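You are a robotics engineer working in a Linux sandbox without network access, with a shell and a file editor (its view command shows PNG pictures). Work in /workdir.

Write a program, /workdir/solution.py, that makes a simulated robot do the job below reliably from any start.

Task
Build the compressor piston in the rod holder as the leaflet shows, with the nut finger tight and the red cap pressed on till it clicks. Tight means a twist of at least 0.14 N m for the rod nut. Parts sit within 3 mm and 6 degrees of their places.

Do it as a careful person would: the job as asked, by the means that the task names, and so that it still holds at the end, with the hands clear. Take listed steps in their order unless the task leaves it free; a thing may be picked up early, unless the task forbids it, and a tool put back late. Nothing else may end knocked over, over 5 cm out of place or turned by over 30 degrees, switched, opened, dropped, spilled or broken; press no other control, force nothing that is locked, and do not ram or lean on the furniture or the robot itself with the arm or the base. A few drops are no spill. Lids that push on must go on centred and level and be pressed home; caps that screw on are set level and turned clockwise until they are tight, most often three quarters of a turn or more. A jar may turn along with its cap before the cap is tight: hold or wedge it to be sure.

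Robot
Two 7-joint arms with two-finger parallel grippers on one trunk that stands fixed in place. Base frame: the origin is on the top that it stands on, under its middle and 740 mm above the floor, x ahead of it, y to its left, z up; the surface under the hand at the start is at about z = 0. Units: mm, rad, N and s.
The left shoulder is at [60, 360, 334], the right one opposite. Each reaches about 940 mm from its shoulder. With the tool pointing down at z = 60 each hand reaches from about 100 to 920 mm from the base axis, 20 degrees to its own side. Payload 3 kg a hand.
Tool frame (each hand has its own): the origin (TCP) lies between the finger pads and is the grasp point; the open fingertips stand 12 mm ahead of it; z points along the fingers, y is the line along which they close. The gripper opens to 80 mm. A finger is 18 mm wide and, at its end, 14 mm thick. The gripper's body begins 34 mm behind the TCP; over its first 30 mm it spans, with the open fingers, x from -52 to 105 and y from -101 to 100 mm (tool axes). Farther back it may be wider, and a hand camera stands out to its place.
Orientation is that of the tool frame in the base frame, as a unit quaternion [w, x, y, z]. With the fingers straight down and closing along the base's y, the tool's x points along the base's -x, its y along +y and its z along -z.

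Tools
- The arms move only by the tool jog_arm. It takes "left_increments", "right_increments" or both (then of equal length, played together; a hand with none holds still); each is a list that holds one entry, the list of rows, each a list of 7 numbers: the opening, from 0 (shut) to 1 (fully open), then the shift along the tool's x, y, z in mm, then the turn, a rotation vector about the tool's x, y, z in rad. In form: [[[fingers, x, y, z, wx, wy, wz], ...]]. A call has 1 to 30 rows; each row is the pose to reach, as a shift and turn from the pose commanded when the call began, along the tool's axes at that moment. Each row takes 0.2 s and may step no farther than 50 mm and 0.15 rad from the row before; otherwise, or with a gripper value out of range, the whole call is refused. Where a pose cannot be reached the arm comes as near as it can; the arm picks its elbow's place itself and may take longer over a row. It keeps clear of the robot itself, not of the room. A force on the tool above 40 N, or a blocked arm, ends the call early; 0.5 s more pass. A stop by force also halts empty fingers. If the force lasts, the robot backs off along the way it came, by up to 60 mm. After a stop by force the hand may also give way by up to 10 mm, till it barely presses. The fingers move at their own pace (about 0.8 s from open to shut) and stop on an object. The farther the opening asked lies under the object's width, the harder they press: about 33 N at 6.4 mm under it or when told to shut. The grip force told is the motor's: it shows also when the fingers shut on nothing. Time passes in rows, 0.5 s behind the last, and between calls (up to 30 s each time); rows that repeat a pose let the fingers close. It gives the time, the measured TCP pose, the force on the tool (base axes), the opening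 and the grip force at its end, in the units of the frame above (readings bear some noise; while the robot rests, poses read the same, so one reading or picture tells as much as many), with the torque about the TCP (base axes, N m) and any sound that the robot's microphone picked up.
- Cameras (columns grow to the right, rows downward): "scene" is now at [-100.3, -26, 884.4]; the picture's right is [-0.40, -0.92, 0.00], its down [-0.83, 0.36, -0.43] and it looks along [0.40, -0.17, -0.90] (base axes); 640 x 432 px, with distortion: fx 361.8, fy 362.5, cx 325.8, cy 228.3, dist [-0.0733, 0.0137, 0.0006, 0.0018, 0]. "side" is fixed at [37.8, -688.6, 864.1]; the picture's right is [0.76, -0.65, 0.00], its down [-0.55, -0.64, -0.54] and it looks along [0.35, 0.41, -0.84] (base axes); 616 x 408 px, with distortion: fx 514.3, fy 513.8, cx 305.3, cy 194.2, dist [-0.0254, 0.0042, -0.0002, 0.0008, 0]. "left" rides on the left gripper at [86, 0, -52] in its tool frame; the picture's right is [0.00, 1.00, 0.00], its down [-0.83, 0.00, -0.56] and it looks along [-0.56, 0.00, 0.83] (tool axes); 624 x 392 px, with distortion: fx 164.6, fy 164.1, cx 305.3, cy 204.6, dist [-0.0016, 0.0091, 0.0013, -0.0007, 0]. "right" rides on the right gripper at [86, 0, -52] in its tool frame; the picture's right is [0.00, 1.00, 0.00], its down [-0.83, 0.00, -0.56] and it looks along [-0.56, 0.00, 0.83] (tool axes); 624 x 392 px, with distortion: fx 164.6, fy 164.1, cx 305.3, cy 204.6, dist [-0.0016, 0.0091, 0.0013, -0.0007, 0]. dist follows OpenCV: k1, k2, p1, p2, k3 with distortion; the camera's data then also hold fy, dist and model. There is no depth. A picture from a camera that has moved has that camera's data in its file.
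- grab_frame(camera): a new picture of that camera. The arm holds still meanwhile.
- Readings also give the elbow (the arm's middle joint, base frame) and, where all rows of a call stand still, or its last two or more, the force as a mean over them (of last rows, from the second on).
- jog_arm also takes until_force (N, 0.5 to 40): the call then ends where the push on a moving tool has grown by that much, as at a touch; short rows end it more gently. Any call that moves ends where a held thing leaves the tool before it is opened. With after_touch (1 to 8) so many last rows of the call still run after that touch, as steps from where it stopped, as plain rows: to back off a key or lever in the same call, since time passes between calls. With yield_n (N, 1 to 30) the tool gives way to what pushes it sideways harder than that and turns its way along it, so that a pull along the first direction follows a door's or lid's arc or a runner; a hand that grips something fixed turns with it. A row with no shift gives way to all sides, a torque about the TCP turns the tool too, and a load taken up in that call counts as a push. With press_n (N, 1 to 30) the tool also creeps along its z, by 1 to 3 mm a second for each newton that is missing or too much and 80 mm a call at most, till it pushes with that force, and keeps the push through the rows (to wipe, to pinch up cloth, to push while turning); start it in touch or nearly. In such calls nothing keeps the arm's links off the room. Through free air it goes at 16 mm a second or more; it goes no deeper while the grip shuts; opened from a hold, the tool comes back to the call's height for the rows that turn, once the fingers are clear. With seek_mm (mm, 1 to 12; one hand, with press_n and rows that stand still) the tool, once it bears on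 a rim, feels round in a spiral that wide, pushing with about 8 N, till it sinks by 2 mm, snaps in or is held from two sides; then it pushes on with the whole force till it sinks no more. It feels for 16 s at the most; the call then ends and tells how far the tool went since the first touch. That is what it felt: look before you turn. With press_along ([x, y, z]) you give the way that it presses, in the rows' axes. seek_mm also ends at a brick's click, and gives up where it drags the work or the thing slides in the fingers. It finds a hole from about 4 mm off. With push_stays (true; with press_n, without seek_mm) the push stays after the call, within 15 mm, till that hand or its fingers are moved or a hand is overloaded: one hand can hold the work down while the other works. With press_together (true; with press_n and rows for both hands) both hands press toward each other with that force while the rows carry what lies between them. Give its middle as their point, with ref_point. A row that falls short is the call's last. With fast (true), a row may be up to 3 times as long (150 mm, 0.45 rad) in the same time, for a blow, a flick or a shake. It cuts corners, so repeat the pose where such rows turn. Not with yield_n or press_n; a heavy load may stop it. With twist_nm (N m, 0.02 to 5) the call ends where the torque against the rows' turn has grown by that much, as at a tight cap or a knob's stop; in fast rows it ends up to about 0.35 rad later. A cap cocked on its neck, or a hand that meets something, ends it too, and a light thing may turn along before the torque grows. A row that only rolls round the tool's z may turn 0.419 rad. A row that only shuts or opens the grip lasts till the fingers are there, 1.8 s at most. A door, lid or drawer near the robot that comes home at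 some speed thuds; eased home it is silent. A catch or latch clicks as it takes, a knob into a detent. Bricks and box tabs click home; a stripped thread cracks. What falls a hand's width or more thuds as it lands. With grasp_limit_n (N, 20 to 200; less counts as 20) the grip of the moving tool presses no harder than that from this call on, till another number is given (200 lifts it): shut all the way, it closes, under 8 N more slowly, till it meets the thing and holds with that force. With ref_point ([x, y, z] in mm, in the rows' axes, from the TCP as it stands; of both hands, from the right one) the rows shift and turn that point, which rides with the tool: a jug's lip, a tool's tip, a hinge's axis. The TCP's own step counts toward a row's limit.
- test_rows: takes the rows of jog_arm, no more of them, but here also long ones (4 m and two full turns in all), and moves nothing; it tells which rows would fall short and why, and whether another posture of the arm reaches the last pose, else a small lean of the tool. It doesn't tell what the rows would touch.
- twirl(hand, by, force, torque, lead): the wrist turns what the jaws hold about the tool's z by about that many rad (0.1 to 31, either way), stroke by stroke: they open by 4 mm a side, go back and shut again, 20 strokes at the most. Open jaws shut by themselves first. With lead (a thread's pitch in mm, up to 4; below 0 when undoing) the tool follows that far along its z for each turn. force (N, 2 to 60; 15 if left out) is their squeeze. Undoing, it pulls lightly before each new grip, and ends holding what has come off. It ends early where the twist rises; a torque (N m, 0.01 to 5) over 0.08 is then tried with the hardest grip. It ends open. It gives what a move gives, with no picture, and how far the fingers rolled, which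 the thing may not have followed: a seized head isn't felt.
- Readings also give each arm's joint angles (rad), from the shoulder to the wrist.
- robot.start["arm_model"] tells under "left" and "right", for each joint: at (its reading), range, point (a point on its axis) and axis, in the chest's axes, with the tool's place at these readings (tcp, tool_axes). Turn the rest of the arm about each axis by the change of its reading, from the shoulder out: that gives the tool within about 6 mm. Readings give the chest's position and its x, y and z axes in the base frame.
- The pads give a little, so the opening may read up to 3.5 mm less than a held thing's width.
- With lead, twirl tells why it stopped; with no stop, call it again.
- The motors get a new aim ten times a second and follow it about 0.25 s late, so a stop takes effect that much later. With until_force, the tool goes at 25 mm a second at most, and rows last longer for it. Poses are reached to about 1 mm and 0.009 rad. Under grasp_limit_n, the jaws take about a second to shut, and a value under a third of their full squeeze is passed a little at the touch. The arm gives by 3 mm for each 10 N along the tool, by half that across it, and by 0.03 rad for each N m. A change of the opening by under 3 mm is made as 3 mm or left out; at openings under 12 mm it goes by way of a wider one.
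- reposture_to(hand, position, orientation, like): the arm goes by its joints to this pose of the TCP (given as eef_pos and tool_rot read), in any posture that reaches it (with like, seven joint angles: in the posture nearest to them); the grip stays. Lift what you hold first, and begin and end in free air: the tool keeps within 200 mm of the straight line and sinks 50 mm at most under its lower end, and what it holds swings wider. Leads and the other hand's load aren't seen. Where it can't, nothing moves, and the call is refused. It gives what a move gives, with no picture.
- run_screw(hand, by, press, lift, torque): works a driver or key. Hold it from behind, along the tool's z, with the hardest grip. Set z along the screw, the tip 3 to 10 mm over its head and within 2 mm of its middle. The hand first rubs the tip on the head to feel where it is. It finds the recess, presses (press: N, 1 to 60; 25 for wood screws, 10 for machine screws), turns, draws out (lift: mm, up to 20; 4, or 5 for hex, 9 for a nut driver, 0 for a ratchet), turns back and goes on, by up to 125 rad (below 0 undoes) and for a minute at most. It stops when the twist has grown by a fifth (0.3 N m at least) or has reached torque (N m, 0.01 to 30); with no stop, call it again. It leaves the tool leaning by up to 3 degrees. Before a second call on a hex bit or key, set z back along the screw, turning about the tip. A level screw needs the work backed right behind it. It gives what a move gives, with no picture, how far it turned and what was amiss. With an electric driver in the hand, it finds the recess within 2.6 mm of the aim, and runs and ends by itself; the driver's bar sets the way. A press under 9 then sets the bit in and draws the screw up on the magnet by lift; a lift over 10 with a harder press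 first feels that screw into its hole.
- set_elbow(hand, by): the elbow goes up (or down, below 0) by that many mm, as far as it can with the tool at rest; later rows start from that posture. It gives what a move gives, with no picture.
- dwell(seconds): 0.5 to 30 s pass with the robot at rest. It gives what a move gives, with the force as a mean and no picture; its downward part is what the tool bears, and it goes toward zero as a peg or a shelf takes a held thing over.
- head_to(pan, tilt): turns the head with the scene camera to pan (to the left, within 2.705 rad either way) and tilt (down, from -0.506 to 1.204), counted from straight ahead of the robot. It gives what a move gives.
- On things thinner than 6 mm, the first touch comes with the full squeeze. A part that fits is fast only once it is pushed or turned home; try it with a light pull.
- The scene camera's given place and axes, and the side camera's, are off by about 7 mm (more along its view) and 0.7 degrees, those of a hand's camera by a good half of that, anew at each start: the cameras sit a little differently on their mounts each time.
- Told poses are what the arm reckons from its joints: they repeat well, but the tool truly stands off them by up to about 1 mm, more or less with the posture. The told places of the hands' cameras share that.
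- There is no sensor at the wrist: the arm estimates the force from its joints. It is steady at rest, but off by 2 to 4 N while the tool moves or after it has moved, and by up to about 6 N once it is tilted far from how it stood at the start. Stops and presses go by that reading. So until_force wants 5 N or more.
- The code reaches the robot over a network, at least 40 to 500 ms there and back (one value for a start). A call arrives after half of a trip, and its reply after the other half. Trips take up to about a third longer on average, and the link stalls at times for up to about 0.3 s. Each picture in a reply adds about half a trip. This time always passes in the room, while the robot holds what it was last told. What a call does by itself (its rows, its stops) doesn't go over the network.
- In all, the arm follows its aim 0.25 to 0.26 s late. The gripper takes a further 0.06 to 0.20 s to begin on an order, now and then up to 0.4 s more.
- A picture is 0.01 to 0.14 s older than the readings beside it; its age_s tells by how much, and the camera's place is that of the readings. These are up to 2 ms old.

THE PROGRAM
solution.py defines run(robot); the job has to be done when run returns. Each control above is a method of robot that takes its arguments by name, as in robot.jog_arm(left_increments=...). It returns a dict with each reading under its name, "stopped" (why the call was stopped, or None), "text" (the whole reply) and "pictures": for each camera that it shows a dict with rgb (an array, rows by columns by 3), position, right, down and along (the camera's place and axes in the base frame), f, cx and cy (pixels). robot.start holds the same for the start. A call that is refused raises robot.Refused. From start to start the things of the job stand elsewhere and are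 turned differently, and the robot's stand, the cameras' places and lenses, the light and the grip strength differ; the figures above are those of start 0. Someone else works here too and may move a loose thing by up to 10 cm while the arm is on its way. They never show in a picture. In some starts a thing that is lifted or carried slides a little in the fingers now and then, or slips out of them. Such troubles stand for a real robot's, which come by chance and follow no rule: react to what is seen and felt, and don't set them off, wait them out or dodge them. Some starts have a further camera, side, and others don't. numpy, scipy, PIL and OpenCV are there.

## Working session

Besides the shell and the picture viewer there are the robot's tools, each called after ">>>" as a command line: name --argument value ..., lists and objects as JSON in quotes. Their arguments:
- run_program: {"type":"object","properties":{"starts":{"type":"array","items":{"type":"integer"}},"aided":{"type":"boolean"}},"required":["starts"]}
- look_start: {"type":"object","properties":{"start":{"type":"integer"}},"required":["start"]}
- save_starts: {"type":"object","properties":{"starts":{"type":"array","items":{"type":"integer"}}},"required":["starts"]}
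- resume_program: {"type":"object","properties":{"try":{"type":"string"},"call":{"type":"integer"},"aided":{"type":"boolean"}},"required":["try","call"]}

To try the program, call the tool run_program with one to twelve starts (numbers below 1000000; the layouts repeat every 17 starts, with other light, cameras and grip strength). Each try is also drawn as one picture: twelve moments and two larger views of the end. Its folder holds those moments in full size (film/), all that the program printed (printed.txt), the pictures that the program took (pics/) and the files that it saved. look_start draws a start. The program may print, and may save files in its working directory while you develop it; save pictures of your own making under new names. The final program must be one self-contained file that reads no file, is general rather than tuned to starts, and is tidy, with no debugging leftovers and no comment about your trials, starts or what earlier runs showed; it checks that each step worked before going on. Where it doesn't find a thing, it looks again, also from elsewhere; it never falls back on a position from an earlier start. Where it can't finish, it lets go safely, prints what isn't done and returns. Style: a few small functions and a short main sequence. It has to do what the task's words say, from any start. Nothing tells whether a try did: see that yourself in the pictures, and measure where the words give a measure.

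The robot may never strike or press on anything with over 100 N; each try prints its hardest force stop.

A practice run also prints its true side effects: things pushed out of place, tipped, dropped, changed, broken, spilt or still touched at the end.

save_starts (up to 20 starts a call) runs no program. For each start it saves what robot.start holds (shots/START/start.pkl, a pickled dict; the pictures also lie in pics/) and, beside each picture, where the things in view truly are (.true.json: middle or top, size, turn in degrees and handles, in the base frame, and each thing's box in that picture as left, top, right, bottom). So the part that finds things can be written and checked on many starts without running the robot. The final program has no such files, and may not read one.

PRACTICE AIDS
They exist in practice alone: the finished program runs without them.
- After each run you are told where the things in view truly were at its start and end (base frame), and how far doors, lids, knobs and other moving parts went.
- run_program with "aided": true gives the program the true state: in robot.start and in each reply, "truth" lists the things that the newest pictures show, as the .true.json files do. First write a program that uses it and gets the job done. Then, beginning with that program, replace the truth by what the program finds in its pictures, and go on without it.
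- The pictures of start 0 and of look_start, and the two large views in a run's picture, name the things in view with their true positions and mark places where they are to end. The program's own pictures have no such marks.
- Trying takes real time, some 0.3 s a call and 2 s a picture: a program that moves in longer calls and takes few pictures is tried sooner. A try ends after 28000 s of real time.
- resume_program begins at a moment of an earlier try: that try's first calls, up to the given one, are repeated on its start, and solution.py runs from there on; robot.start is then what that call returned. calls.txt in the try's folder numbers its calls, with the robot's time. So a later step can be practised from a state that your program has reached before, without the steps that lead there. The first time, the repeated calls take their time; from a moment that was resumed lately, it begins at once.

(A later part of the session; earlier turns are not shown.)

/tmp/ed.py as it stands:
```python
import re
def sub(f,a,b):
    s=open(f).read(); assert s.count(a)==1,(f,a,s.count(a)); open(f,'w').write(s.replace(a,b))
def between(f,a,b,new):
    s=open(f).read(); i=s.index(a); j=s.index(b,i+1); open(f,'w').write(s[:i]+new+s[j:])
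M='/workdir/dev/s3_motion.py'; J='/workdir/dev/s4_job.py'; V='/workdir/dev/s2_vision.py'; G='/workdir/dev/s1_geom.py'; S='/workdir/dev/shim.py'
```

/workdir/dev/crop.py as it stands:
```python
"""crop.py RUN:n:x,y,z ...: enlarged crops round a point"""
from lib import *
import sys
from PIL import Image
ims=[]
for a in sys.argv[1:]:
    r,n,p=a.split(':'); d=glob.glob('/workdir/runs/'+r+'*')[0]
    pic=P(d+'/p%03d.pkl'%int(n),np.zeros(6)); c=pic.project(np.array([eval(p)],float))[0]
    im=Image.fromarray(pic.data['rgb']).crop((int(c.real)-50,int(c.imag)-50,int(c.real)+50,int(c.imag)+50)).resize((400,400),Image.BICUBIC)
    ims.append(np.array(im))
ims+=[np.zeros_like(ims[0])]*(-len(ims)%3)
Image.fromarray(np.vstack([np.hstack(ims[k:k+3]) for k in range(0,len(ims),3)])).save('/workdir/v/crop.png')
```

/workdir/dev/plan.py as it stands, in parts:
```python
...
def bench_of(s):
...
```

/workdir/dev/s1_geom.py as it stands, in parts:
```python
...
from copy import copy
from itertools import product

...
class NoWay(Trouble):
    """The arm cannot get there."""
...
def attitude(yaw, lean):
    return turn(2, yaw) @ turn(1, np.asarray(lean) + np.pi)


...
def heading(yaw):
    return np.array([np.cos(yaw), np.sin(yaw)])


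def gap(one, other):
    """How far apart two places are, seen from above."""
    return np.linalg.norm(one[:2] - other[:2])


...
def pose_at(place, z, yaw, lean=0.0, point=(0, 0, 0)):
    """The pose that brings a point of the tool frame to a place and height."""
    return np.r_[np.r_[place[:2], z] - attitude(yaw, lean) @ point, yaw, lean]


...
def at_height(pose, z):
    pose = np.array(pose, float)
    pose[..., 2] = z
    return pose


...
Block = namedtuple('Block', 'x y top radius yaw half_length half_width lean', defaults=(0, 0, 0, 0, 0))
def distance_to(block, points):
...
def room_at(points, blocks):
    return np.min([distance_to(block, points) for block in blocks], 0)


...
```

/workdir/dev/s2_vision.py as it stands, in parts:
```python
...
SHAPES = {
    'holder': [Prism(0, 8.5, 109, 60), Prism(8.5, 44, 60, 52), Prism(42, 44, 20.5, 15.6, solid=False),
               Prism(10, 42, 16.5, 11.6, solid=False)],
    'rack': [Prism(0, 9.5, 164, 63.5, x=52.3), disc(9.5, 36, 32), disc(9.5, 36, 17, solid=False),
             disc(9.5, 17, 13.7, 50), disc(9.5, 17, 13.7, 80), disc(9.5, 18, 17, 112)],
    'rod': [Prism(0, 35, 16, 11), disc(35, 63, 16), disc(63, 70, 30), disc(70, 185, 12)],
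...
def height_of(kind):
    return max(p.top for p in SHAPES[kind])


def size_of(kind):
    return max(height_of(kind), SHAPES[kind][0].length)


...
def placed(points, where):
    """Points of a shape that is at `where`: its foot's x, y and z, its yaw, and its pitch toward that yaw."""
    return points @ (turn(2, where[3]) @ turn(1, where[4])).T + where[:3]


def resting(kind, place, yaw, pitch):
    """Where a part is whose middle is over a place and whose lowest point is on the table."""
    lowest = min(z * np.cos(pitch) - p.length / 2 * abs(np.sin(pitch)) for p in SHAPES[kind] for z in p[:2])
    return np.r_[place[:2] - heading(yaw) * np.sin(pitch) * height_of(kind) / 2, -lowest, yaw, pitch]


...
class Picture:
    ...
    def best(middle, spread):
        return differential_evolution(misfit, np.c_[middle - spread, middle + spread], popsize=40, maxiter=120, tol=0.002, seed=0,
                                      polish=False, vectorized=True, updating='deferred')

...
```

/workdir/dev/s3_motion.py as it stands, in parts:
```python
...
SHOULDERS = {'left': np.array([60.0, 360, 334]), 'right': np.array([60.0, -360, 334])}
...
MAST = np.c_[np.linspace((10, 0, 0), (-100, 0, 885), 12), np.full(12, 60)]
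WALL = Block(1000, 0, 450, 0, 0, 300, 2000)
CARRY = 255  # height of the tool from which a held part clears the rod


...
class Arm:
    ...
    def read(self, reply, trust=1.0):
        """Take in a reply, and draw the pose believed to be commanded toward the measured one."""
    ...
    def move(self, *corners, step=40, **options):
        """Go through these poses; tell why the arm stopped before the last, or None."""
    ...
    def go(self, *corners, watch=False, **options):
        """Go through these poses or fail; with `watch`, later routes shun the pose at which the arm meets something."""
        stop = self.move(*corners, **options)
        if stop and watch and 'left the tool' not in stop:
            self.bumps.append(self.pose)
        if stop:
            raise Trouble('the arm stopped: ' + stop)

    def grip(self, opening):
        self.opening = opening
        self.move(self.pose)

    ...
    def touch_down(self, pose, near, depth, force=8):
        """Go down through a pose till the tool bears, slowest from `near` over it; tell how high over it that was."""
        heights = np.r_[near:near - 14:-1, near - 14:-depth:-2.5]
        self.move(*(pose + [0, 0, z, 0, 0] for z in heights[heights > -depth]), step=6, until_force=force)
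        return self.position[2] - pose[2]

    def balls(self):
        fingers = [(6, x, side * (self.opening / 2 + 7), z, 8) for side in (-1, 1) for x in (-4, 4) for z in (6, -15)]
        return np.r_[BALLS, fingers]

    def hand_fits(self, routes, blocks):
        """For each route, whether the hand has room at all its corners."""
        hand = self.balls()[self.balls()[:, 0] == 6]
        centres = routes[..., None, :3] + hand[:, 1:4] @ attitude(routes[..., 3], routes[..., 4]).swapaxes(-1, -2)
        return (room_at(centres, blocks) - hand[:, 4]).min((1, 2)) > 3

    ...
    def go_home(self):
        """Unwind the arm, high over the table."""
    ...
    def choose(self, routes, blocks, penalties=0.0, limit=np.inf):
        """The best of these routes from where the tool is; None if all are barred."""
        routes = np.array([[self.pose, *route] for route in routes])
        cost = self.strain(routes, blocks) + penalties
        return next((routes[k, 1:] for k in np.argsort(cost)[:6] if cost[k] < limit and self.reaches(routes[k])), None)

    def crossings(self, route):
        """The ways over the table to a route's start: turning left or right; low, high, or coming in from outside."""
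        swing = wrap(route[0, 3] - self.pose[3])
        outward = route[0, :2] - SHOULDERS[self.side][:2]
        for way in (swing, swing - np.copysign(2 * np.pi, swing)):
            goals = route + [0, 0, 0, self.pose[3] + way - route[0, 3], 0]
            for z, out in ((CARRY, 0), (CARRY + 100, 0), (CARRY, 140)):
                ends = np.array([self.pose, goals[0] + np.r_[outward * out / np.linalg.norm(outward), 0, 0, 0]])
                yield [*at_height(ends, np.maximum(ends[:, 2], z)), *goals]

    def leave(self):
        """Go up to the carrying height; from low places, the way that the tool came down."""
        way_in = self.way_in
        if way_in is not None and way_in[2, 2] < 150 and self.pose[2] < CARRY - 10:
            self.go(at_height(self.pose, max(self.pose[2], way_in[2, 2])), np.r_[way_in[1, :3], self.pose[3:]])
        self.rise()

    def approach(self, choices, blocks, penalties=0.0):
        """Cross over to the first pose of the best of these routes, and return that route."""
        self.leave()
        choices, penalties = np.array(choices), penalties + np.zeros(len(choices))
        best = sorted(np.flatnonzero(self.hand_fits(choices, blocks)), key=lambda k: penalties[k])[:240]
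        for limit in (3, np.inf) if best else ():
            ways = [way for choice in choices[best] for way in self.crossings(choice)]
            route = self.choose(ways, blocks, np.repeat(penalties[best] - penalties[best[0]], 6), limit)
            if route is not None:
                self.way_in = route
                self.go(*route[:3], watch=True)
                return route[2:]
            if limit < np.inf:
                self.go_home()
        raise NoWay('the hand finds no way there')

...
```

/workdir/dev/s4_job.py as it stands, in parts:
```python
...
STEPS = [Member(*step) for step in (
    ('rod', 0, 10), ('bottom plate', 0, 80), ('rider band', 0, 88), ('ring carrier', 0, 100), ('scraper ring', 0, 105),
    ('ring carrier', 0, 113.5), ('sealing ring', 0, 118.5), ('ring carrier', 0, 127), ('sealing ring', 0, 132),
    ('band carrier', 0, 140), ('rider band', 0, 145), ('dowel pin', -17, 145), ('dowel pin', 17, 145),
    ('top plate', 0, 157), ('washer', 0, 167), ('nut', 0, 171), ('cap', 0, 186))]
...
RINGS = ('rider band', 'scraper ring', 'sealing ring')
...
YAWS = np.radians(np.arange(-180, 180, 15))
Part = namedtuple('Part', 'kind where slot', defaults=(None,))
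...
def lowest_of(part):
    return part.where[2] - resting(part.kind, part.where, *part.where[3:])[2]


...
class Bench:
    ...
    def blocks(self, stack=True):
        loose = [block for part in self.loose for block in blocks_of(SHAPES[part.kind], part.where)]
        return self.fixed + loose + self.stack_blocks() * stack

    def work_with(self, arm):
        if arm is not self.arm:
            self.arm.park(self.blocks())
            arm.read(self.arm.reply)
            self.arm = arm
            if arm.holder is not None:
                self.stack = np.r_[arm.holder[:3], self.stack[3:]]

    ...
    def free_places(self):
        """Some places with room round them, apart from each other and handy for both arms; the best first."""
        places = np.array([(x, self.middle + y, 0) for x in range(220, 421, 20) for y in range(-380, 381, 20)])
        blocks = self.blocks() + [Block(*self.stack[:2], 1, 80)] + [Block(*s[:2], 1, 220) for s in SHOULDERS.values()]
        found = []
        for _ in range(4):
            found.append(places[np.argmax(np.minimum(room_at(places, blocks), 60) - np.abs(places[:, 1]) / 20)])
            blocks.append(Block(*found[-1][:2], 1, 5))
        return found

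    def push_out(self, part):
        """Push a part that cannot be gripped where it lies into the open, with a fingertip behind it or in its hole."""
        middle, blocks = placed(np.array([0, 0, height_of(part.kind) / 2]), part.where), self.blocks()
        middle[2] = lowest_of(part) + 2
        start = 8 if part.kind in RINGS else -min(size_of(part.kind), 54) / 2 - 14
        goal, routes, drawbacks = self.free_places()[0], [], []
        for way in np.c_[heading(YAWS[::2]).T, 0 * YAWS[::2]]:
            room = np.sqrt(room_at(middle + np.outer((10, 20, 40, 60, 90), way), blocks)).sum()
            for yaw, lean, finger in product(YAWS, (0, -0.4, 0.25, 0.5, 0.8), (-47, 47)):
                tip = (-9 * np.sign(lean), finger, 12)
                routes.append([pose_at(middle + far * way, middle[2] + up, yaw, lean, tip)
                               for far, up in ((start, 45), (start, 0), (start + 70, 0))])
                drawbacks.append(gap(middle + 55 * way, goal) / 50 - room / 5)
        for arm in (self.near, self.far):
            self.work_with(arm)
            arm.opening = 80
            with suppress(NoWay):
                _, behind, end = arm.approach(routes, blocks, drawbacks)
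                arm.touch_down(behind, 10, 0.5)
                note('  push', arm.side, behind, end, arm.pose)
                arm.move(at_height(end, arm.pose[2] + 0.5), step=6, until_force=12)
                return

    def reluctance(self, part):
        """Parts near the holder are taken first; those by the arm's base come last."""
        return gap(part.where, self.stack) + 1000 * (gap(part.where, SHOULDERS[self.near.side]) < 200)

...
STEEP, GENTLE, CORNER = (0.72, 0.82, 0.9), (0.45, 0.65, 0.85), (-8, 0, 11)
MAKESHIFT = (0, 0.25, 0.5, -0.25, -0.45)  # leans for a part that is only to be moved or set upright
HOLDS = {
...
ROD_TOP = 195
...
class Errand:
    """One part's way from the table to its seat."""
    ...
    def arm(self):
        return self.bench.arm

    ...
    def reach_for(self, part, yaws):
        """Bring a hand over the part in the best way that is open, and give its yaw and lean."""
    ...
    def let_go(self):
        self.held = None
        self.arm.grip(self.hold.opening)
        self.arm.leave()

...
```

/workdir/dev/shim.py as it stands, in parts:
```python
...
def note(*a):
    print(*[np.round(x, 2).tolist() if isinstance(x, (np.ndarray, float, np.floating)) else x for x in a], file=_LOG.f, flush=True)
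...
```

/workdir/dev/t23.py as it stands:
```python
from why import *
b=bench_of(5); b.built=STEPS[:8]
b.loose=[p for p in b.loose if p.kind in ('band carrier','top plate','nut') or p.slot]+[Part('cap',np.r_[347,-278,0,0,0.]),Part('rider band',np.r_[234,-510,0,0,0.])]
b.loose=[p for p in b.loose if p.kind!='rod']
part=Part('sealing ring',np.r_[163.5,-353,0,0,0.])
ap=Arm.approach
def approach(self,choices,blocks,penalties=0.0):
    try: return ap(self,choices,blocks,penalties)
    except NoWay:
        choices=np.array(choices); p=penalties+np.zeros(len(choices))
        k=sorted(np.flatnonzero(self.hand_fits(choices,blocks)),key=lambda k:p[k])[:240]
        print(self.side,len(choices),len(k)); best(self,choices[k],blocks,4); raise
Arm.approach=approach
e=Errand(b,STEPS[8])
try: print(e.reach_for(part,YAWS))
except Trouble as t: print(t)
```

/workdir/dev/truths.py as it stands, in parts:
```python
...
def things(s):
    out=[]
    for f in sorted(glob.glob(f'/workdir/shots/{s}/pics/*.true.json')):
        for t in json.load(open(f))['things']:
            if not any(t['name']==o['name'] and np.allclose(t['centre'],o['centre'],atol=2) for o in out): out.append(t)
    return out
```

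```bash
cd /workdir && python - <<'E'
exec(open('/tmp/ed.py').read())
sub(M,"""        outward = route[0, :2] - SHOULDERS[self.side][:2]
        for way""","""        outward = min((route[0, :2] - shoulder[:2] for shoulder in SHOULDERS.values()), key=np.linalg.norm)
        for way""")
E
dev/py dev/t23.py
cat > dev/cover.py <<'E'
"""which lying places can be dealt with: cover.py LAYOUT KIND base|holder"""
from why import *
import time
def verdict(s,kind,where,n=None):
    b=bench_of(s); n=max(k for k,st in enumerate(STEPS) if st.kind==kind); b.built=STEPS[:n]
    left=[st.kind for st in STEPS[n+1:]]
    b.loose=[p for p in b.loose if p.kind in left and gap(p.where,where)>(size_of(kind)+size_of(p.kind))/2]
    e=Errand(b,STEPS[n]); pushed=[]
    g=globals(); import plan; plan.note=lambda *a:pushed.append(a)
    try:
        e.reach_for(Part(kind,where),YAWS); return ('m' if e.hold.leans is MAKESHIFT else 'g').upper() if b.arm is b.far else 'm' if e.hold.leans is MAKESHIFT else 'g'
    except Trouble: return ('P' if b.arm is b.far else 'p') if pushed else '#'
if __name__=='__main__':
    s,kind,area=int(sys.argv[1]),sys.argv[2],sys.argv[3]; b=bench_of(s); r=size_of(kind)/2; rng=np.random.default_rng(s)
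    if area=='base':
        sh=SHOULDERS[b.near.side]
        for R in (74+r,90+r,110+r,135+r):
            print(s,kind,'R %3d'%R,' '.join(verdict(s,kind,np.r_[sh[:2]+R*heading(a),0,0,0]) for a in np.radians([-90,-60,-30,0,30,60,90])),flush=True)
    else:
        print(s,kind,'rack',b.rack.round(2),'leaflet',np.round(b.fixed[3][:5],1))
        for x in range(int(b.stack[0])+120,int(b.stack[0])-61,-25):
            row=''
            for y in range(int(b.stack[1])+120,int(b.stack[1])-121,-30):
                p=np.array([x,y,0.]); lying=kind=='dowel pin'
                if room_at(p,b.fixed)<(3 if lying else r): row+='. '; continue
                row+=verdict(s,kind,resting(kind,p,rng.random()*6.28*(lying or kind=='nut'),np.pi/2*lying))+' '
            print('  x',x,row,flush=True)
E
(time dev/py dev/cover.py 5 "sealing ring" base > /tmp/a.txt 2>&1 &  dev/py dev/cover.py 7 "ring carrier" base > /tmp/b.txt 2>&1; wait); cat /tmp/a.txt /tmp/b.txt
```

```text
right 48 48
  -4.6 yaw -15 lean 0.82 short 0.04 slack -0.06 j4 room (41, (18, 31, 22)) fixed (193, (8, 27, 2)) self (5, (1, 31, 10)) low 141 n 32
  -5.1 yaw 15 lean 0.82 short 0.03 slack -0.05 j4 room (49, (18, 31, 21)) fixed (199, (8, 28, 2)) self (4, (1, 31, 10)) low 141 n 32
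  -5.4 yaw 0 lean 0.82 short 0.02 slack -0.01 j4 room (41, (18, 31, 21)) fixed (205, (8, 9, 2)) self (4, (1, 31, 10)) low 141 n 32
  -8.4 yaw 30 lean 0.82 short 0.03 slack -0.07 j4 room (26, (32, 31, 13)) fixed (197, (8, 28, 2)) self (1, (0, 30, 38)) low 141 n 32
left 48 48
  -5.1 yaw 15 lean 0.82 short 0.01 slack 0.60 j2 room (43, (32, 31, 11)) fixed (4, (13, 31, 20)) self (309, (4, 0, 10)) low 141 n 32
  -7.5 yaw -0 lean 0.82 short 0.02 slack 0.46 j2 room (41, (18, 31, 39)) fixed (2, (17, 27, 20)) self (309, (4, 0, 10)) low 141 n 32
  -8.4 yaw 30 lean 0.82 short 0.01 slack 0.67 j2 room (26, (32, 31, 13)) fixed (1, (12, 30, 44)) self (309, (4, 0, 10)) low 141 n 32
  -10.9 yaw -15 lean 0.82 short 0.05 slack -0.13 j4 room (46, (18, 31, 40)) fixed (0, (17, 26, 20)) self (309, (4, 0, 10)) low 141 n 32
left 120 120
  -30.0 yaw -315 lean 0.25 short 0.01 slack -0.52 j7 room (65, (0, 6, 21)) fixed (-19, (17, 29, 10)) self (309, (4, 0, 10)) low 191 n 32
  -31.3 yaw -300 lean 0.50 short 0.01 slack -0.35 j7 room (65, (0, 6, 21)) fixed (-21, (12, 30, 44)) self (309, (4, 0, 10)) low 165 n 32
  -31.7 yaw -135 lean -0.45 short 0.01 slack 0.74 j2 room (71, (32, 28, 20)) fixed (-21, (17, 29, 10)) self (309, (4, 0, 10)) low 180 n 32
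  -32.2 yaw -150 lean -0.45 short 0.01 slack 0.71 j2 room (63, (18, 31, 21)) fixed (-22, (17, 30, 10)) self (309, (4, 0, 10)) low 180 n 32
right 120 120
  -26.4 yaw 210 lean -0.45 short 0.10 slack -0.25 j4 room (63, (16, 31, 20)) fixed (206, (8, 0, 2)) self (-16, (3, 30, 1)) low 183 n 32
  -29.8 yaw 195 lean -0.45 short 0.18 slack -0.25 j4 room (57, (18, 31, 39)) fixed (206, (8, 0, 2)) self (-18, (3, 30, 1)) low 190 n 32
  -30.6 yaw 30 lean 0.50 short 0.17 slack -0.26 j4 room (65, (18, 31, 21)) fixed (202, (8, 29, 2)) self (-20, (1, 31, 10)) low 180 n 32
  -31.5 yaw -180 lean -0.45 short 0.18 slack -0.55 j7 room (59, (18, 31, 39)) fixed (10, (5, 25, 2)) self (-21, (5, 29, 1)) low 176 n 32
right 2880 240
  -1.0 yaw 0 lean 0.80 short 0.02 slack -0.01 j4 room (17, (22, 28, 17)) fixed (143, (0, 33, 39)) self (9, (0, 33, 11)) low 144 n 34
  -1.6 yaw 60 lean 0.80 short 0.04 slack -0.02 j4 room (18, (22, 31, 13)) fixed (157, (1, 33, 40)) self (8, (0, 31, 29)) low 144 n 34
  -4.2 yaw 45 lean 0.80 short 0.06 slack -0.06 j4 room (7, (22, 32, 13)) fixed (174, (1, 33, 40)) self (5, (1, 33, 10)) low 144 n 34
  -5.0 yaw 15 lean 0.80 short 0.02 slack -0.03 j4 room (7, (22, 32, 13)) fixed (116, (0, 33, 39)) self (4, (1, 31, 10)) low 144 n 34
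left 2880 240
  -4.9 yaw 60 lean 0.80 short 0.02 slack 0.44 j7 room (18, (33, 31, 13)) fixed (5, (12, 32, 44)) self (309, (4, 0, 10)) low 144 n 34
  -5.2 yaw -0 lean 0.80 short 0.01 slack 0.67 j2 room (19, (22, 28, 16)) fixed (4, (12, 32, 48)) self (309, (4, 0, 10)) low 144 n 34
  -5.4 yaw 45 lean 0.80 short 0.01 slack 0.52 j7 room (13, (22, 32, 13)) fixed (4, (12, 32, 44)) self (309, (4, 0, 10)) low 144 n 34
  -5.6 yaw 15 lean 0.80 short 0.01 slack 0.75 j2 room (13, (22, 32, 13)) fixed (4, (12, 32, 48)) self (309, (4, 0, 10)) low 144 n 34
neither hand could take it where it lay
5 sealing ring R 102 # # # # # P #
5 sealing ring R 118 g g g g G g #
5 sealing ring R 138 g g g g g g #
5 sealing ring R 163 g g g g g g g
7 ring carrier R 101 # g # g g g #
7 ring carrier R 117 p g g g g g g
7 ring carrier R 137 g g g g g g g
7 ring carrier R 162 g g g g g g g
real	1m37.150s
user	1m29.404s
sys	0m6.890s
```

```bash
cd /workdir && python - <<'E'
exec(open('/tmp/ed.py').read())
sub(G,"    return np.min([distance_to(block, points) for block in blocks], 0)","    return reduce(np.minimum, (distance_to(block, points) for block in blocks))")
sub(G,"from itertools import product","from functools import reduce\nfrom itertools import product")
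between(M,"        best = sorted(np.flatnonzero(","        raise NoWay('the hand finds",'''        ranked = sorted(np.flatnonzero(self.hand_fits(choices, blocks)), key=lambda k: penalties[k])
        for limit, first in ((3, 0), (np.inf, 0), (np.inf, 240), (np.inf, 480)):
            batch = ranked[first:first + 240]
            if not batch:
                break
            ways = [way for choice in choices[batch] for way in self.crossings(choice)]
            route = self.choose(ways, blocks, np.repeat(penalties[batch] - penalties[batch[0]], 6), limit)
            if route is not None:
                self.way_in = route
                self.go(*route[:3], watch=True)
                return route[2:]
            if limit < np.inf:
                self.go_home()
''')
sub(M,"WALL = Block(1000, 0, 450, 0, 0, 300, 2000)\n","WALL = Block(1000, 0, 450, 0, 0, 300, 2000)\nBASES = [Block(*shoulder[:2], 140, 72) for shoulder in SHOULDERS.values()]\n")
sub(J,"part.where), self.blocks()\n        middle[2]","part.where), self.blocks() + BASES\n        middle[2]")
sub(J,"[Block(*s[:2], 1, 220) for s in SHOULDERS.values()]","[base._replace(radius=220) for base in BASES]")
E
dev/py dev/t23.py | tail -8
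(time dev/py dev/cover.py 13 "dowel pin" holder > /tmp/a.txt 2>&1 &  dev/py dev/cover.py 5 "dowel pin" holder > /tmp/b.txt 2>&1; wait); cat /tmp/a.txt /tmp/b.txt
```

```text
  -32.2 yaw -150 lean -0.45 short 0.01 slack 0.71 j2 room (63, (18, 31, 21)) fixed (-22, (17, 30, 10)) self (309, (4, 0, 10)) low 180 n 32
right 120 120
  -26.4 yaw 210 lean -0.45 short 0.10 slack -0.25 j4 room (63, (16, 31, 20)) fixed (206, (8, 0, 2)) self (-16, (3, 30, 1)) low 183 n 32
  -29.8 yaw 195 lean -0.45 short 0.18 slack -0.25 j4 room (57, (18, 31, 39)) fixed (206, (8, 0, 2)) self (-18, (3, 30, 1)) low 190 n 32
  -30.6 yaw 30 lean 0.50 short 0.17 slack -0.26 j4 room (65, (18, 31, 21)) fixed (202, (8, 29, 2)) self (-20, (1, 31, 10)) low 180 n 32
  -31.5 yaw -180 lean -0.45 short 0.18 slack -0.55 j7 room (59, (18, 31, 39)) fixed (10, (5, 25, 2)) self (-21, (5, 29, 1)) low 176 n 32
  push right [ 197.0246918  -392.53423762   16.81668533    0.52359878    0.8       ] [ 267.0246918  -392.53423762   16.81668533    0.52359878    0.8       ] [ 197.0246918  -392.53423762   16.81668533    0.52359878    0.8       ]
neither hand could take it where it lay
13 dowel pin rack [453.  444.    0.   -1.5   0. ] leaflet [580.  -70.  270.    0.   -1.6]
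  x 480 . . m M p M # . . 
  x 455 . . p M m M P P p 
  x 430 . . M M p M M p p 
  x 405 m p p # # # P M M 
  x 380 M m # . . . p M M 
  x 355 m m # . . . # M M 
  x 330 M M p . . . p M p 
  x 305 G G M M p p M g g 
5 dowel pin rack [518.    31.     0.    -1.71   0.  ] leaflet [ 580.  -380.   270.     0.    -1.6]
  x 480 . . M # . . . . . 
  x 455 G p p P # # # g p 
  x 430 G M M p # # m p g 
  x 405 g G p # # # # M M 
  x 380 M G # . . . # M g 
  x 355 G M # . . . # p M 
  x 330 G M M . . . p M M 
  x 305 g M M p p M M M M 
real	0m49.004s
user	0m47.230s
sys	0m1.319s
```

```bash
cd /workdir && cat > dev/t24.py <<'E'
from cover import *
def hand_room(arm,routes,blocks):
    hand=arm.balls()[arm.balls()[:,0]==6]
    c=routes[...,None,:3]+hand[:,1:4]@attitude(routes[...,3],routes[...,4]).swapaxes(-1,-2)
    R=np.array([distance_to(b,c)-hand[:,4] for b in blocks]).transpose(1,0,2,3); m=R.reshape(len(R),-1).min(1)
    for i in np.argsort(-m)[:4]:
        k=np.unravel_index(R[i].argmin(),R[i].shape); print('    hand room %.1f'%m[i],'block',np.round(blocks[k[0]][:4]),'corner',k[1],'ball',hand[k[2],1:],'yaw %.0f lean %.2f'%(np.degrees(routes[i,0,3]),routes[i,0,4]),'way',(routes[i,-1,:2]-routes[i,0,:2]).round())
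ap=Arm.approach
def approach(self,choices,blocks,penalties=0.0):
    try: return ap(self,choices,blocks,penalties)
    except NoWay:
        choices=np.array(choices); p=penalties+np.zeros(len(choices))
        k=sorted(np.flatnonzero(self.hand_fits(choices,blocks)),key=lambda k:p[k])[:240]
        print(self.side,len(choices),len(k))
        if len(k): best(self,choices[k],blocks,3)
        else: hand_room(self,choices,blocks)
        raise
Arm.approach=approach
s=int(sys.argv[1]); x,y,yaw=map(float,sys.argv[2:5])
print(verdict(s,'dowel pin',resting('dowel pin',np.array([x,y]),yaw,np.pi/2)))
E
dev/py dev/t24.py 13 404.6 242 2.18; dev/py dev/t24.py 13 355 280 1.0 | tail -11; grep -h "^fixtures" runs/048*/log.txt
```

```text
left 2 0
    hand room -26.0 block [360. 220.  73.   8.] corner 1 ball [  0. -54. -56.  26.] yaw 305 lean -0.00 way [0. 0.]
    hand room -30.0 block [360. 220. 157.  28.] corner 1 ball [ -42.   42. -140.   30.] yaw 125 lean -0.00 way [0. 0.]
right 2 0
    hand room -26.0 block [360. 220.  73.   8.] corner 1 ball [  0. -54. -56.  26.] yaw 305 lean -0.00 way [0. 0.]
    hand room -30.0 block [360. 220. 157.  28.] corner 1 ball [ -42.   42. -140.   30.] yaw 125 lean -0.00 way [0. 0.]
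right 50 0
    hand room -5.8 block [360. 220. 100.  28.] corner 0 ball [  4.  -19.9   6.    8. ] yaw -25 lean 0.50 way [0. 0.]
    hand room -6.1 block [360. 220. 100.  28.] corner 0 ball [-4.  19.9  6.   8. ] yaw 155 lean -0.45 way [0. 0.]
    hand room -8.0 block [360. 220.  44.   0.] corner 1 ball [  4.  -19.9   6.    8. ] yaw -40 lean 0.50 way [0. 0.]
    hand room -9.0 block [360. 220. 100.  28.] corner 1 ball [  0.  54. -56.  26.] yaw 95 lean 0.50 way [0. 0.]
left 50 0
    hand room -5.8 block [360. 220. 100.  28.] corner 0 ball [  4.  -19.9   6.    8. ] yaw -25 lean 0.50 way [0. 0.]
    hand room -6.1 block [360. 220. 100.  28.] corner 0 ball [-4.  19.9  6.   8. ] yaw 155 lean -0.45 way [0. 0.]
    hand room -8.0 block [360. 220.  44.   0.] corner 1 ball [  4.  -19.9   6.    8. ] yaw -40 lean 0.50 way [0. 0.]
    hand room -9.0 block [360. 220. 100.  28.] corner 1 ball [  0.  54. -56.  26.] yaw 95 lean 0.50 way [0. 0.]
left 2880 0
    hand room -0.7 block [360. 220. 126.  28.] corner 1 ball [ 92.   0. -64.  21.] yaw 0 lean 0.50 way [-35.  61.]
    hand room -1.6 block [360. 220.   8.   0.] corner 1 ball [-4. 47.  6.  8.] yaw -180 lean -0.40 way [ 0. 70.]
    hand room -1.8 block [360. 220.   8.   0.] corner 2 ball [-4. 47.  6.  8.] yaw -165 lean -0.40 way [-35.  61.]
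    hand room -2.6 block [360. 220. 100.  28.] corner 2 ball [-40.   0. -66.  21.] yaw -165 lean -0.40 way [ 0. 70.]
right 2880 0
    hand room -0.7 block [360. 220. 126.  28.] corner 1 ball [ 92.   0. -64.  21.] yaw 0 lean 0.50 way [-35.  61.]
    hand room -1.6 block [360. 220.   8.   0.] corner 1 ball [-4. 47.  6.  8.] yaw -180 lean -0.40 way [ 0. 70.]
    hand room -1.8 block [360. 220.   8.   0.] corner 2 ball [-4. 47.  6.  8.] yaw -165 lean -0.40 way [-35.  61.]
    hand room -2.6 block [360. 220. 100.  28.] corner 2 ball [-40.   0. -66.  21.] yaw -165 lean -0.40 way [ 0. 70.]
#
    hand room -7.8 block [360. 220.   8.   0.] corner 1 ball [ -4.  -19.9   6.    8. ] yaw 42 lean 0.50 way [0. 0.]
    hand room -7.9 block [360. 220.   8.   0.] corner 1 ball [ 4.  19.9  6.   8. ] yaw -123 lean -0.45 way [0. 0.]
left 2880 3
  -9.7 yaw 60 lean 0.80 short 0.02 slack 0.21 j4 room (-6, (1, 27, 46)) fixed (206, (8, 1, 2)) self (60, (0, 28, 11)) low 144 n 29
  -9.7 yaw 75 lean 0.80 short 0.02 slack 0.15 j4 room (-6, (1, 27, 46)) fixed (206, (8, 1, 2)) self (40, (0, 28, 11)) low 144 n 29
  -9.7 yaw 90 lean 0.80 short 0.02 slack 0.10 j4 room (-6, (1, 27, 46)) fixed (205, (8, 2, 2)) self (28, (0, 28, 12)) low 144 n 29
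right 2880 3
  -165.3 yaw 75 lean 0.80 short 0.63 slack -0.45 j4 room (-55, (31, 29, 14)) fixed (-85, (13, 30, 14)) self (309, (4, 0, 10)) low 69 n 32
  -203.7 yaw 90 lean 0.80 short 0.76 slack -0.43 j4 room (-62, (31, 31, 10)) fixed (-78, (13, 28, 12)) self (309, (4, 0, 10)) low 24 n 32
  -249.8 yaw -300 lean 0.80 short 0.74 slack -5.00 j7 room (-2, (31, 31, 10)) fixed (13, (13, 31, 10)) self (309, (4, 0, 10)) low 49 n 32
#
fixtures [0.85, 0.73, 0.67] [362.0, 220.0, 0.0, -1.54, 0.0] [544.0, 402.0, 0.0, -1.14, 0.0] [484.0, -28.0, 0.0, -1.41, 0.0]
fixtures [0.87, 0.67, 0.58] [360.0, 222.0, 0.0, -1.54, 0.0] [552.0, 294.0, 0.0, -1.94, 0.0] [502.0, -80.0, 0.0, -1.65, 0.0]
fixtures [0.84, 0.78, 0.62] [358.0, 216.0, 0.0, -1.54, 0.0] [492.0, 366.0, 0.0, -1.78, 0.0] [486.0, -70.0, 0.0, -1.71, 0.0]
fixtures [0.84, 0.76, 0.59] [360.0, -184.0, 0.0, -1.54, 0.0] [512.0, -24.0, 0.0, -1.7, 0.0] [496.0, -376.0, 0.0, -1.65, 0.0]
fixtures [0.86, 0.78, 0.6] [360.0, 218.0, 0.0, -1.54, 0.0] [438.0, 428.0, 0.0, -1.78, 0.0] [490.0, -24.0, 0.0, -1.68, 0.0]
fixtures [0.87, 0.83, 0.64] [356.0, 220.0, 0.0, -1.54, 0.0] [468.0, 308.0, 0.0, -1.86, 0.0] [504.0, -136.0, 0.0, -1.41, 0.0]
fixtures [0.85, 0.81, 0.65] [362.0, 220.0, 0.0, -1.54, 0.0] [470.0, 336.0, 0.0, -1.7, 0.0] [468.0, -58.0, 0.0, -1.62, 0.0]
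fixtures [0.88, 0.67, 0.64] [358.0, 220.0, 0.0, -1.54, 0.0] [506.0, 426.0, 0.0, -1.78, 0.0] [478.0, -62.0, 0.0, -1.5, 0.0]
fixtures [0.89, 0.8, 0.58] [358.0, 224.0, 0.0, -1.54, 0.0] [494.0, 306.0, 0.0, -1.7, 0.0] [504.0, -74.0, 0.0, -1.59, 0.0]
fixtures [0.86, 0.73, 0.61] [362.0, 222.0, 0.0, -1.54, 0.0] [538.0, 292.0, 0.0, -1.22, 0.0] [488.0, -74.0, 0.0, -1.74, 0.0]
fixtures [0.85, 0.81, 0.68] [360.0, 220.0, 0.0, -1.54, 0.0] [434.0, 394.0, 0.0, -1.22, 0.0] [478.0, -98.0, 0.0, -1.47, 0.0]
fixtures [0.85, 0.76, 0.63] [358.0, 220.0, 0.0, -1.54, 0.0] [454.0, 392.0, 0.0, -1.46, 0.0] [486.0, 36.0, 0.0, -1.65, 0.0]
```

```bash
cd /workdir && python - <<'E'
exec(open('/tmp/ed.py').read())
between(J,"    def push_out(self, part):","    def reluctance(",'''    def ways_to_push(self, part, blocks):
        """Routes on which a fingertip comes down behind a part or in its hole and shifts it, and their drawbacks."""
        middle = np.r_[placed(np.array([0, 0, height_of(part.kind) / 2]), part.where)[:2], lowest_of(part) + 2]
        start = 8 if part.kind in RINGS else -min(size_of(part.kind), 54) / 2 - 14
        stances = np.array([pose_at((0, 0), 0, yaw, lean, (-9 * np.sign(lean), finger, 12))
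                            for yaw, lean, finger in product(YAWS, (0, -0.4, 0.25, 0.5, 0.8), (-47, 47))])
        goal, routes, drawbacks = self.free_places()[0], [], []
        for angle, side, length in product(YAWS[::2], (0, -7, 7), (70, 45)):
            track = [(start + share * length, side, up) for share, up in ((0, 45), (0, 0), (0.5, 0), (1, 0))]
            routes.append(stances[:, None] + np.pad(placed(np.array(track), np.r_[middle, angle, 0]), ((0, 0), (0, 2))))
            passed = middle + np.outer((10, 20, 40, 60, 90), np.r_[heading(angle), 0])
            drawbacks.append(gap(passed[3], goal) / 50 - np.sqrt(room_at(passed, blocks)).sum() / 5 + abs(side) / 7 - length / 25)
        return np.concatenate(routes), np.repeat(drawbacks, len(stances))

    def push_out(self, part):
        """Push a part that cannot be gripped where it lies into the open; the fingertip may brush low edges."""
        blocks = [block._replace(radius=block.radius - 4 * (block.top < 10)) for block in self.blocks() + BASES]
        routes, drawbacks = self.ways_to_push(part, blocks)
        for arm in (self.near, self.far):
            self.work_with(arm)
            arm.opening = 80
            with suppress(NoWay):
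                _, behind, _, end = arm.approach(routes, blocks, drawbacks)
                arm.touch_down(behind, 10, 0.5)
                note('  push', arm.side, behind, end, arm.pose)
                arm.move(at_height(end, arm.pose[2] + 0.5), step=6, until_force=12)
                return

''')
sub(J,"MAKESHIFT = (0, 0.25, 0.5, -0.25, -0.45)","MAKESHIFT = (0, 0.25, 0.5, 0.8, -0.25, -0.45)")
E
(time dev/py dev/cover.py 13 "dowel pin" holder > /tmp/a.txt 2>&1 &  dev/py dev/cover.py 5 "dowel pin" holder > /tmp/b.txt 2>&1; wait); cat /tmp/a.txt /tmp/b.txt
```

```text
13 dowel pin rack [453.  444.    0.   -1.5   0. ] leaflet [580.  -70.  270.    0.   -1.6]
  x 480 . . m M m M p . . 
  x 455 . . p M m M p p p 
  x 430 . . M M p M M M p 
  x 405 m p p p p P p M M 
  x 380 M m p . . . p M M 
  x 355 M m p . . . p M M 
  x 330 M M p . . . p M p 
  x 305 G G M M p p M g g 
5 dowel pin rack [518.    31.     0.    -1.71   0.  ] leaflet [ 580.  -380.   270.     0.    -1.6]
  x 480 . . M P . . . . . 
  x 455 G p p p # # p g M 
  x 430 G M M p p # m m g 
  x 405 g G p P # # p M M 
  x 380 M G p . . . p M g 
  x 355 G M p . . . p p M 
  x 330 G M M . . . p M M 
  x 305 g M M p p M M M M 
real	2m10.075s
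user	1m55.808s
sys	0m12.567s
```

```bash
cd /workdir && python - <<'E'
exec(open('/tmp/ed.py').read())
sub(J,"        self.arm.grip(self.hold.opening)\n        self.arm.leave()","        self.arm.grip(max(self.hold.opening, self.arm.opening))\n        self.arm.leave()")
E
grep -n "^STEP sealing ring 0 132" -A3 runs/048_start209/log.txt | cut -c1-100; grep -c . runs/048_start209/calls.txt; sed -n 386,390p runs/048_start209/calls.txt | cut -c1-100; dev/mkres 046_start200 644 2 1
```

```text
463:STEP sealing ring 0 132
464-387 jog_arm r build_in/deliver/pick/reach_for/approach/go_home t 795.8 p [361.6, -180.7, 399.9] 
465-388 reposture_to r build_in/deliver/pick/reach_for/approach/go_home t 797.8 p [498.2, -271.4, 42
466-390 jog_arm r build_in/deliver/pick/reach_for/work_with/park/approach/go t 802.5 p [297.4, -729.
1219
386 793.9 s jog_arm
387 795.8 s jog_arm
388 797.8 s reposture_to
389 798.2 s test_rows
390 802.5 s jog_arm
1407 solution.py
```

>>> resume_program --try "046_start200" --call 644 --aided true

```text
start 200: the program ran to its end; ended at 2353 s after 744 calls; force stops 0; side effects: none; picture: runs/049_start200/film.png
truly, at the start (base frame, mm): piston rod middle [453.0, 444.0, 103.0], turned -86.0 degrees; bottom plate middle [313.0, 344.0, 10.0], turned -90.0 degrees; rider band middle [148.0, -66.0, 6.0], turned -52.0 degrees; ring carrier middle [265.0, 200.0, 7.0], turned -119.0 degrees; scraper ring middle [359.0, -6.0, 4.0], turned -86.0 degrees; ring carrier middle [204.0, 337.0, 7.0], turned -72.0 degrees; sealing ring middle [165.0, 234.0, 4.0], turned -92.0 degrees; ring carrier middle [208.0, 452.0, 7.0], turned -74.0 degrees; sealing ring middle [198.0, 109.0, 4.0], turned -75.0 degrees; band carrier middle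 [351.0, 429.0, 9.0], turned -96.0 degrees; rider band middle [274.0, -114.0, 6.0], turned -104.0 degrees; dowel pin middle [456.0, 394.0, 21.0], turned -86.0 degrees; dowel pin middle [458.0, 364.0, 21.0], turned -86.0 degrees; top plate middle [231.0, 538.0, 5.0], turned -123.0 degrees; rod washer middle [460.0, 332.0, 20.0], turned -86.0 degrees; rod nut middle [336.0, 85.0, 6.0], turned -53.0 degrees
truly, at the end (base frame, mm): piston rod middle [360.0, 220.0, 103.0], turned -90.0 degrees; bottom plate middle [360.0, 220.0, 90.0], turned -121.0 degrees; rider band middle [361.0, 220.0, 151.0], turned -23.0 degrees; ring carrier middle [360.0, 220.0, 107.0], turned -44.0 degrees; scraper ring middle [361.0, 220.0, 109.0], turned -68.0 degrees; ring carrier middle [360.0, 220.0, 120.0], turned -72.0 degrees; sealing ring middle [361.0, 220.0, 136.0], turned 16.0 degrees; ring carrier middle [360.0, 220.0, 134.0], turned -118.0 degrees; sealing ring middle [361.0, 220.0, 123.0], turned -30.0 degrees; band carrier middle [360.0, 220.0, 149.0], turned -89.0 degrees; rider band middle [361.0, 220.0, 94.0], turned -105.0 degrees; dowel pin middle [398.0, 250.0, 3.0], turned -144.0 degrees; top plate middle [231.0, 538.0, 5.0], turned -123.0 degrees; rod washer middle [461.0, 332.0, 20.0], turned -86.0 degrees; rod nut middle [336.0, 85.0, 6.0], turned -53.0 degrees; thread cap middle [299.0, 130.0, 7.0], turned -55.0 degrees
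dowel pin: neither hand could take it where it lay
dowel pin: neither hand could take it where it lay
dowel pin: neither hand could take it where it lay
dowel pin: it is not between the fingers
dowel pin: neither hand could take it where it lay
dowel pin: neither hand could take it where it lay
dowel pin: neither hand could take it where it lay
dowel pin: neither hand could take it where it lay
dowel pin: neither hand could take it where it lay
dowel pin: neither hand could take it where it lay
dowel pin: neither hand could take it where it lay
dowel pin: neither hand could take it where it lay
dowel pin: it is not between the fingers
dowel pin: neither hand could take it where it lay
dowel pin: it is not between the fingers
Stopped the dowel pin could not be seated
robot time 2352.9 calls 744 cpu 187
```

```bash
cd /workdir && grep -A2 "  push" runs/049_start200/log.txt | cut -c1-250 | head -30; dev/py dev/t24.py 13 398.5 250.7 2.18 | tail -9; dev/py dev/crop.py 049_start200:$(grep -m1 -B3 "inspect dowel pin .398" runs/049_start200/log.txt | grep PIC | tail -1 | cut -d' ' -f1):398,250,3
```

```text
    hand room 2.0 block [360. 220. 100.  28.] corner 3 ball [  0.  81. -56.  26.] yaw 60 lean 0.50 way [  0. -45.]
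    hand room 1.5 block [360. 220. 100.  28.] corner 0 ball [  4. -47.   6.   8.] yaw 0 lean 0.50 way [ 0. 70.]
    hand room 1.5 block [360. 220. 100.  28.] corner 0 ball [  4. -47.   6.   8.] yaw 0 lean 0.50 way [ 0. 45.]
right 17280 0
    hand room 2.3 block [360. 220. 100.  28.] corner 3 ball [  4. -47.   6.   8.] yaw 0 lean 0.50 way [  0. -45.]
    hand room 2.0 block [360. 220. 100.  28.] corner 3 ball [  0.  81. -56.  26.] yaw 60 lean 0.50 way [  0. -45.]
    hand room 1.5 block [360. 220. 100.  28.] corner 0 ball [  4. -47.   6.   8.] yaw 0 lean 0.50 way [ 0. 70.]
    hand room 1.5 block [360. 220. 100.  28.] corner 0 ball [  4. -47.   6.   8.] yaw 0 lean 0.50 way [ 0. 45.]
#
```

```bash
cd /workdir && python - <<'E'
exec(open('/tmp/ed.py').read())
sub(J,"""        start = 8 if part.kind in RINGS else -min(size_of(part.kind), 54) / 2 - 14
""","")
sub(J,"""            track = [(start + share""","""            along = abs(np.sin(part.where[4]) * np.cos(part.where[3] - angle))
            depth = along * height_of(part.kind) + np.sqrt(1 - along ** 2) * SHAPES[part.kind][0].length
            start = 8 if part.kind in RINGS else -min(depth, 54) / 2 - 12
            track = [(start + share""")
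E
dev/py dev/t24.py 13 398.5 250.7 2.18 | tail -9;  dev/py dev/t24.py 13 393.5 230 1.57 | tail -5;  dev/py dev/t24.py 13 326.5 210 1.57 | tail -5
```

```text
    hand room 2.0 block [360. 220. 100.  28.] corner 0 ball [  4. -47.   6.   8.] yaw 0 lean 0.50 way [ 0. 45.]
    hand room 1.8 block [360. 220. 100.  28.] corner 1 ball [  0.  81. -56.  26.] yaw 75 lean 0.50 way [-35.  61.]
    hand room 1.8 block [360. 220. 100.  28.] corner 3 ball [  4. -47.   6.   8.] yaw 0 lean 0.50 way [  0. -45.]
right 17280 0
    hand room 2.0 block [360. 220. 100.  28.] corner 0 ball [  4. -47.   6.   8.] yaw 0 lean 0.50 way [ 0. 70.]
    hand room 2.0 block [360. 220. 100.  28.] corner 0 ball [  4. -47.   6.   8.] yaw 0 lean 0.50 way [ 0. 45.]
    hand room 1.8 block [360. 220. 100.  28.] corner 1 ball [  0.  81. -56.  26.] yaw 75 lean 0.50 way [-35.  61.]
    hand room 1.8 block [360. 220. 100.  28.] corner 3 ball [  4. -47.   6.   8.] yaw 0 lean 0.50 way [  0. -45.]
#
    hand room -1.4 block [457. 392.  10.  -4.] corner 1 ball [-4. 47.  6.  8.] yaw -15 lean 0.80 way [  0. -45.]
    hand room -1.4 block [457. 392.  10.  -4.] corner 3 ball [-4. 47.  6.  8.] yaw -15 lean 0.80 way [ 0. 45.]
    hand room -2.2 block [360. 220. 126.  28.] corner 1 ball [ 92.   0. -64.  21.] yaw -15 lean 0.50 way [ 0. 70.]
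    hand room -2.2 block [360. 220. 126.  28.] corner 1 ball [ 92.   0. -64.  21.] yaw -15 lean 0.50 way [ 0. 45.]
#
    hand room 2.1 block [360. 220. 140.  28.] corner 3 ball [ 92.   0. -64.  21.] yaw -150 lean 0.80 way [  0. -70.]
    hand room 1.8 block [360. 220. 100.  28.] corner 3 ball [  4. -47.   6.   8.] yaw 150 lean 0.80 way [ 0. 45.]
    hand room 1.7 block [360. 220. 100.  28.] corner 0 ball [  4. -47.   6.   8.] yaw 150 lean 0.80 way [  0. -45.]
    hand room 1.7 block [360. 220. 100.  28.] corner 0 ball [  4. -47.   6.   8.] yaw 150 lean 0.80 way [  0. -70.]
#
```

```bash
cd /workdir && python - <<'E'
exec(open('/tmp/ed.py').read())
sub(J,"def ways_to_push(self, part, blocks):","def ways_to_push(self, part, height, blocks):")
sub(J,"for share, up in ((0, 45), (0, 0)","for share, up in ((0, height), (0, 0)")
between(J,"    def push_out(self, part):","    def reluctance(",'''    def push_out(self, part):
        """Push a part that cannot be gripped where it lies into the open; the hand goes slowly where it may brush things."""
        height = ROD_TOP + 5 if gap(part.where, self.stack) < 80 else 45
        blocks = [block._replace(radius=block.radius - 3.5 * (block.top < height)) for block in self.blocks() + BASES]
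        routes, drawbacks = self.ways_to_push(part, height, blocks)
        for arm in (self.near, self.far):
            self.work_with(arm)
            arm.opening = 80
            with suppress(NoWay):
                above, behind, _, end = arm.approach(routes, blocks, drawbacks)
                if arm.touch_down(behind, 10, 0.5) > 4:
                    arm.bumps.append(arm.pose)
                else:
                    arm.move(at_height(end, arm.pose[2] + 0.5), step=6, until_force=12)
                note('  push', arm.side, behind, end, arm.pose)
                return arm.go(at_height(behind, arm.pose[2] + 1), above, step=10)

''')
E
dev/py dev/t24.py 13 398.5 250.7 2.18 | tail -2;  dev/py dev/t24.py 13 393.5 230 1.57 | tail -2;  dev/py dev/t24.py 13 326.5 210 1.57 | tail -2; dev/mkres 046_start200 644 2 1
```

```text
    hand room -8.0 block [360. 220.  44.   0.] corner 1 ball [ 4.  19.9  6.   8. ] yaw 95 lean 0.80 way [0. 0.]
p
    hand room -1.6 block [360. 220.  44.  -4.] corner 1 ball [  4. -47.   6.   8.] yaw -15 lean 0.80 way [ 0. 70.]
#
  -11.0 yaw -195 lean 0.80 short 0.12 slack -0.07 j4 room (3, (1, 26, 48)) fixed (124, (7, 26, 2)) self (19, (5, 21, 3)) low 144 n 27
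P
1412 solution.py
```

>>> resume_program --try "046_start200" --call 644 --aided true

```text
start 200: the program ran to its end; ended at 1898 s after 403 calls; force stops 0; side effects: none; picture: runs/050_start200/film.png
truly, at the start (base frame, mm): piston rod middle [453.0, 444.0, 103.0], turned -86.0 degrees; bottom plate middle [313.0, 344.0, 10.0], turned -90.0 degrees; rider band middle [148.0, -66.0, 6.0], turned -52.0 degrees; ring carrier middle [265.0, 200.0, 7.0], turned -119.0 degrees; scraper ring middle [359.0, -6.0, 4.0], turned -86.0 degrees; ring carrier middle [204.0, 337.0, 7.0], turned -72.0 degrees; sealing ring middle [165.0, 234.0, 4.0], turned -92.0 degrees; ring carrier middle [208.0, 452.0, 7.0], turned -74.0 degrees; sealing ring middle [198.0, 109.0, 4.0], turned -75.0 degrees; band carrier middle [351.0, 429.0, 9.0], turned -96.0 degrees; rider band middle [274.0, -114.0, 6.0], turned -104.0 degrees; dowel pin middle [456.0, 394.0, 21.0], turned -86.0 degrees; dowel pin middle [458.0, 364.0, 21.0], turned -86.0 degrees; top plate middle [231.0, 538.0, 5.0], turned -123.0 degrees; rod washer middle [460.0, 332.0, 20.0], turned -86.0 degrees; rod nut middle [336.0, 85.0, 6.0], turned -53.0 degrees
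truly, at the end (base frame, mm): piston rod middle [360.0, 220.0, 103.0], turned -90.0 degrees; bottom plate middle [360.0, 220.0, 90.0], turned -121.0 degrees; rider band middle [360.0, 220.0, 151.0], turned -23.0 degrees; ring carrier middle [360.0, 220.0, 107.0], turned -44.0 degrees; scraper ring middle [361.0, 220.0, 109.0], turned -68.0 degrees; ring carrier middle [360.0, 220.0, 120.0], turned -72.0 degrees; sealing ring middle [361.0, 220.0, 136.0], turned 16.0 degrees; ring carrier middle [360.0, 220.0, 134.0], turned -118.0 degrees; sealing ring middle [361.0, 220.0, 123.0], turned -30.0 degrees; band carrier middle [360.0, 220.0, 149.0], turned -89.0 degrees; rider band middle [361.0, 220.0, 94.0], turned -104.0 degrees; dowel pin middle [360.0, 203.0, 156.0], turned 75.0 degrees; top plate middle [231.0, 538.0, 5.0], turned -123.0 degrees; rod washer middle [461.0, 332.0, 20.0], turned -86.0 degrees; rod nut middle [336.0, 85.0, 6.0], turned -53.0 degrees; thread cap middle [299.0, 130.0, 7.0], turned -55.0 degrees
dowel pin: neither hand could take it where it lay
dowel pin: it is not between the fingers
dowel pin: neither hand could take it where it lay
dowel pin: neither hand could take it where it lay
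dowel pin: neither hand could take it where it lay
dowel pin: neither hand could take it where it lay
dowel pin: neither hand could take it where it lay
done
robot time 1897.5 calls 403 cpu 101
```

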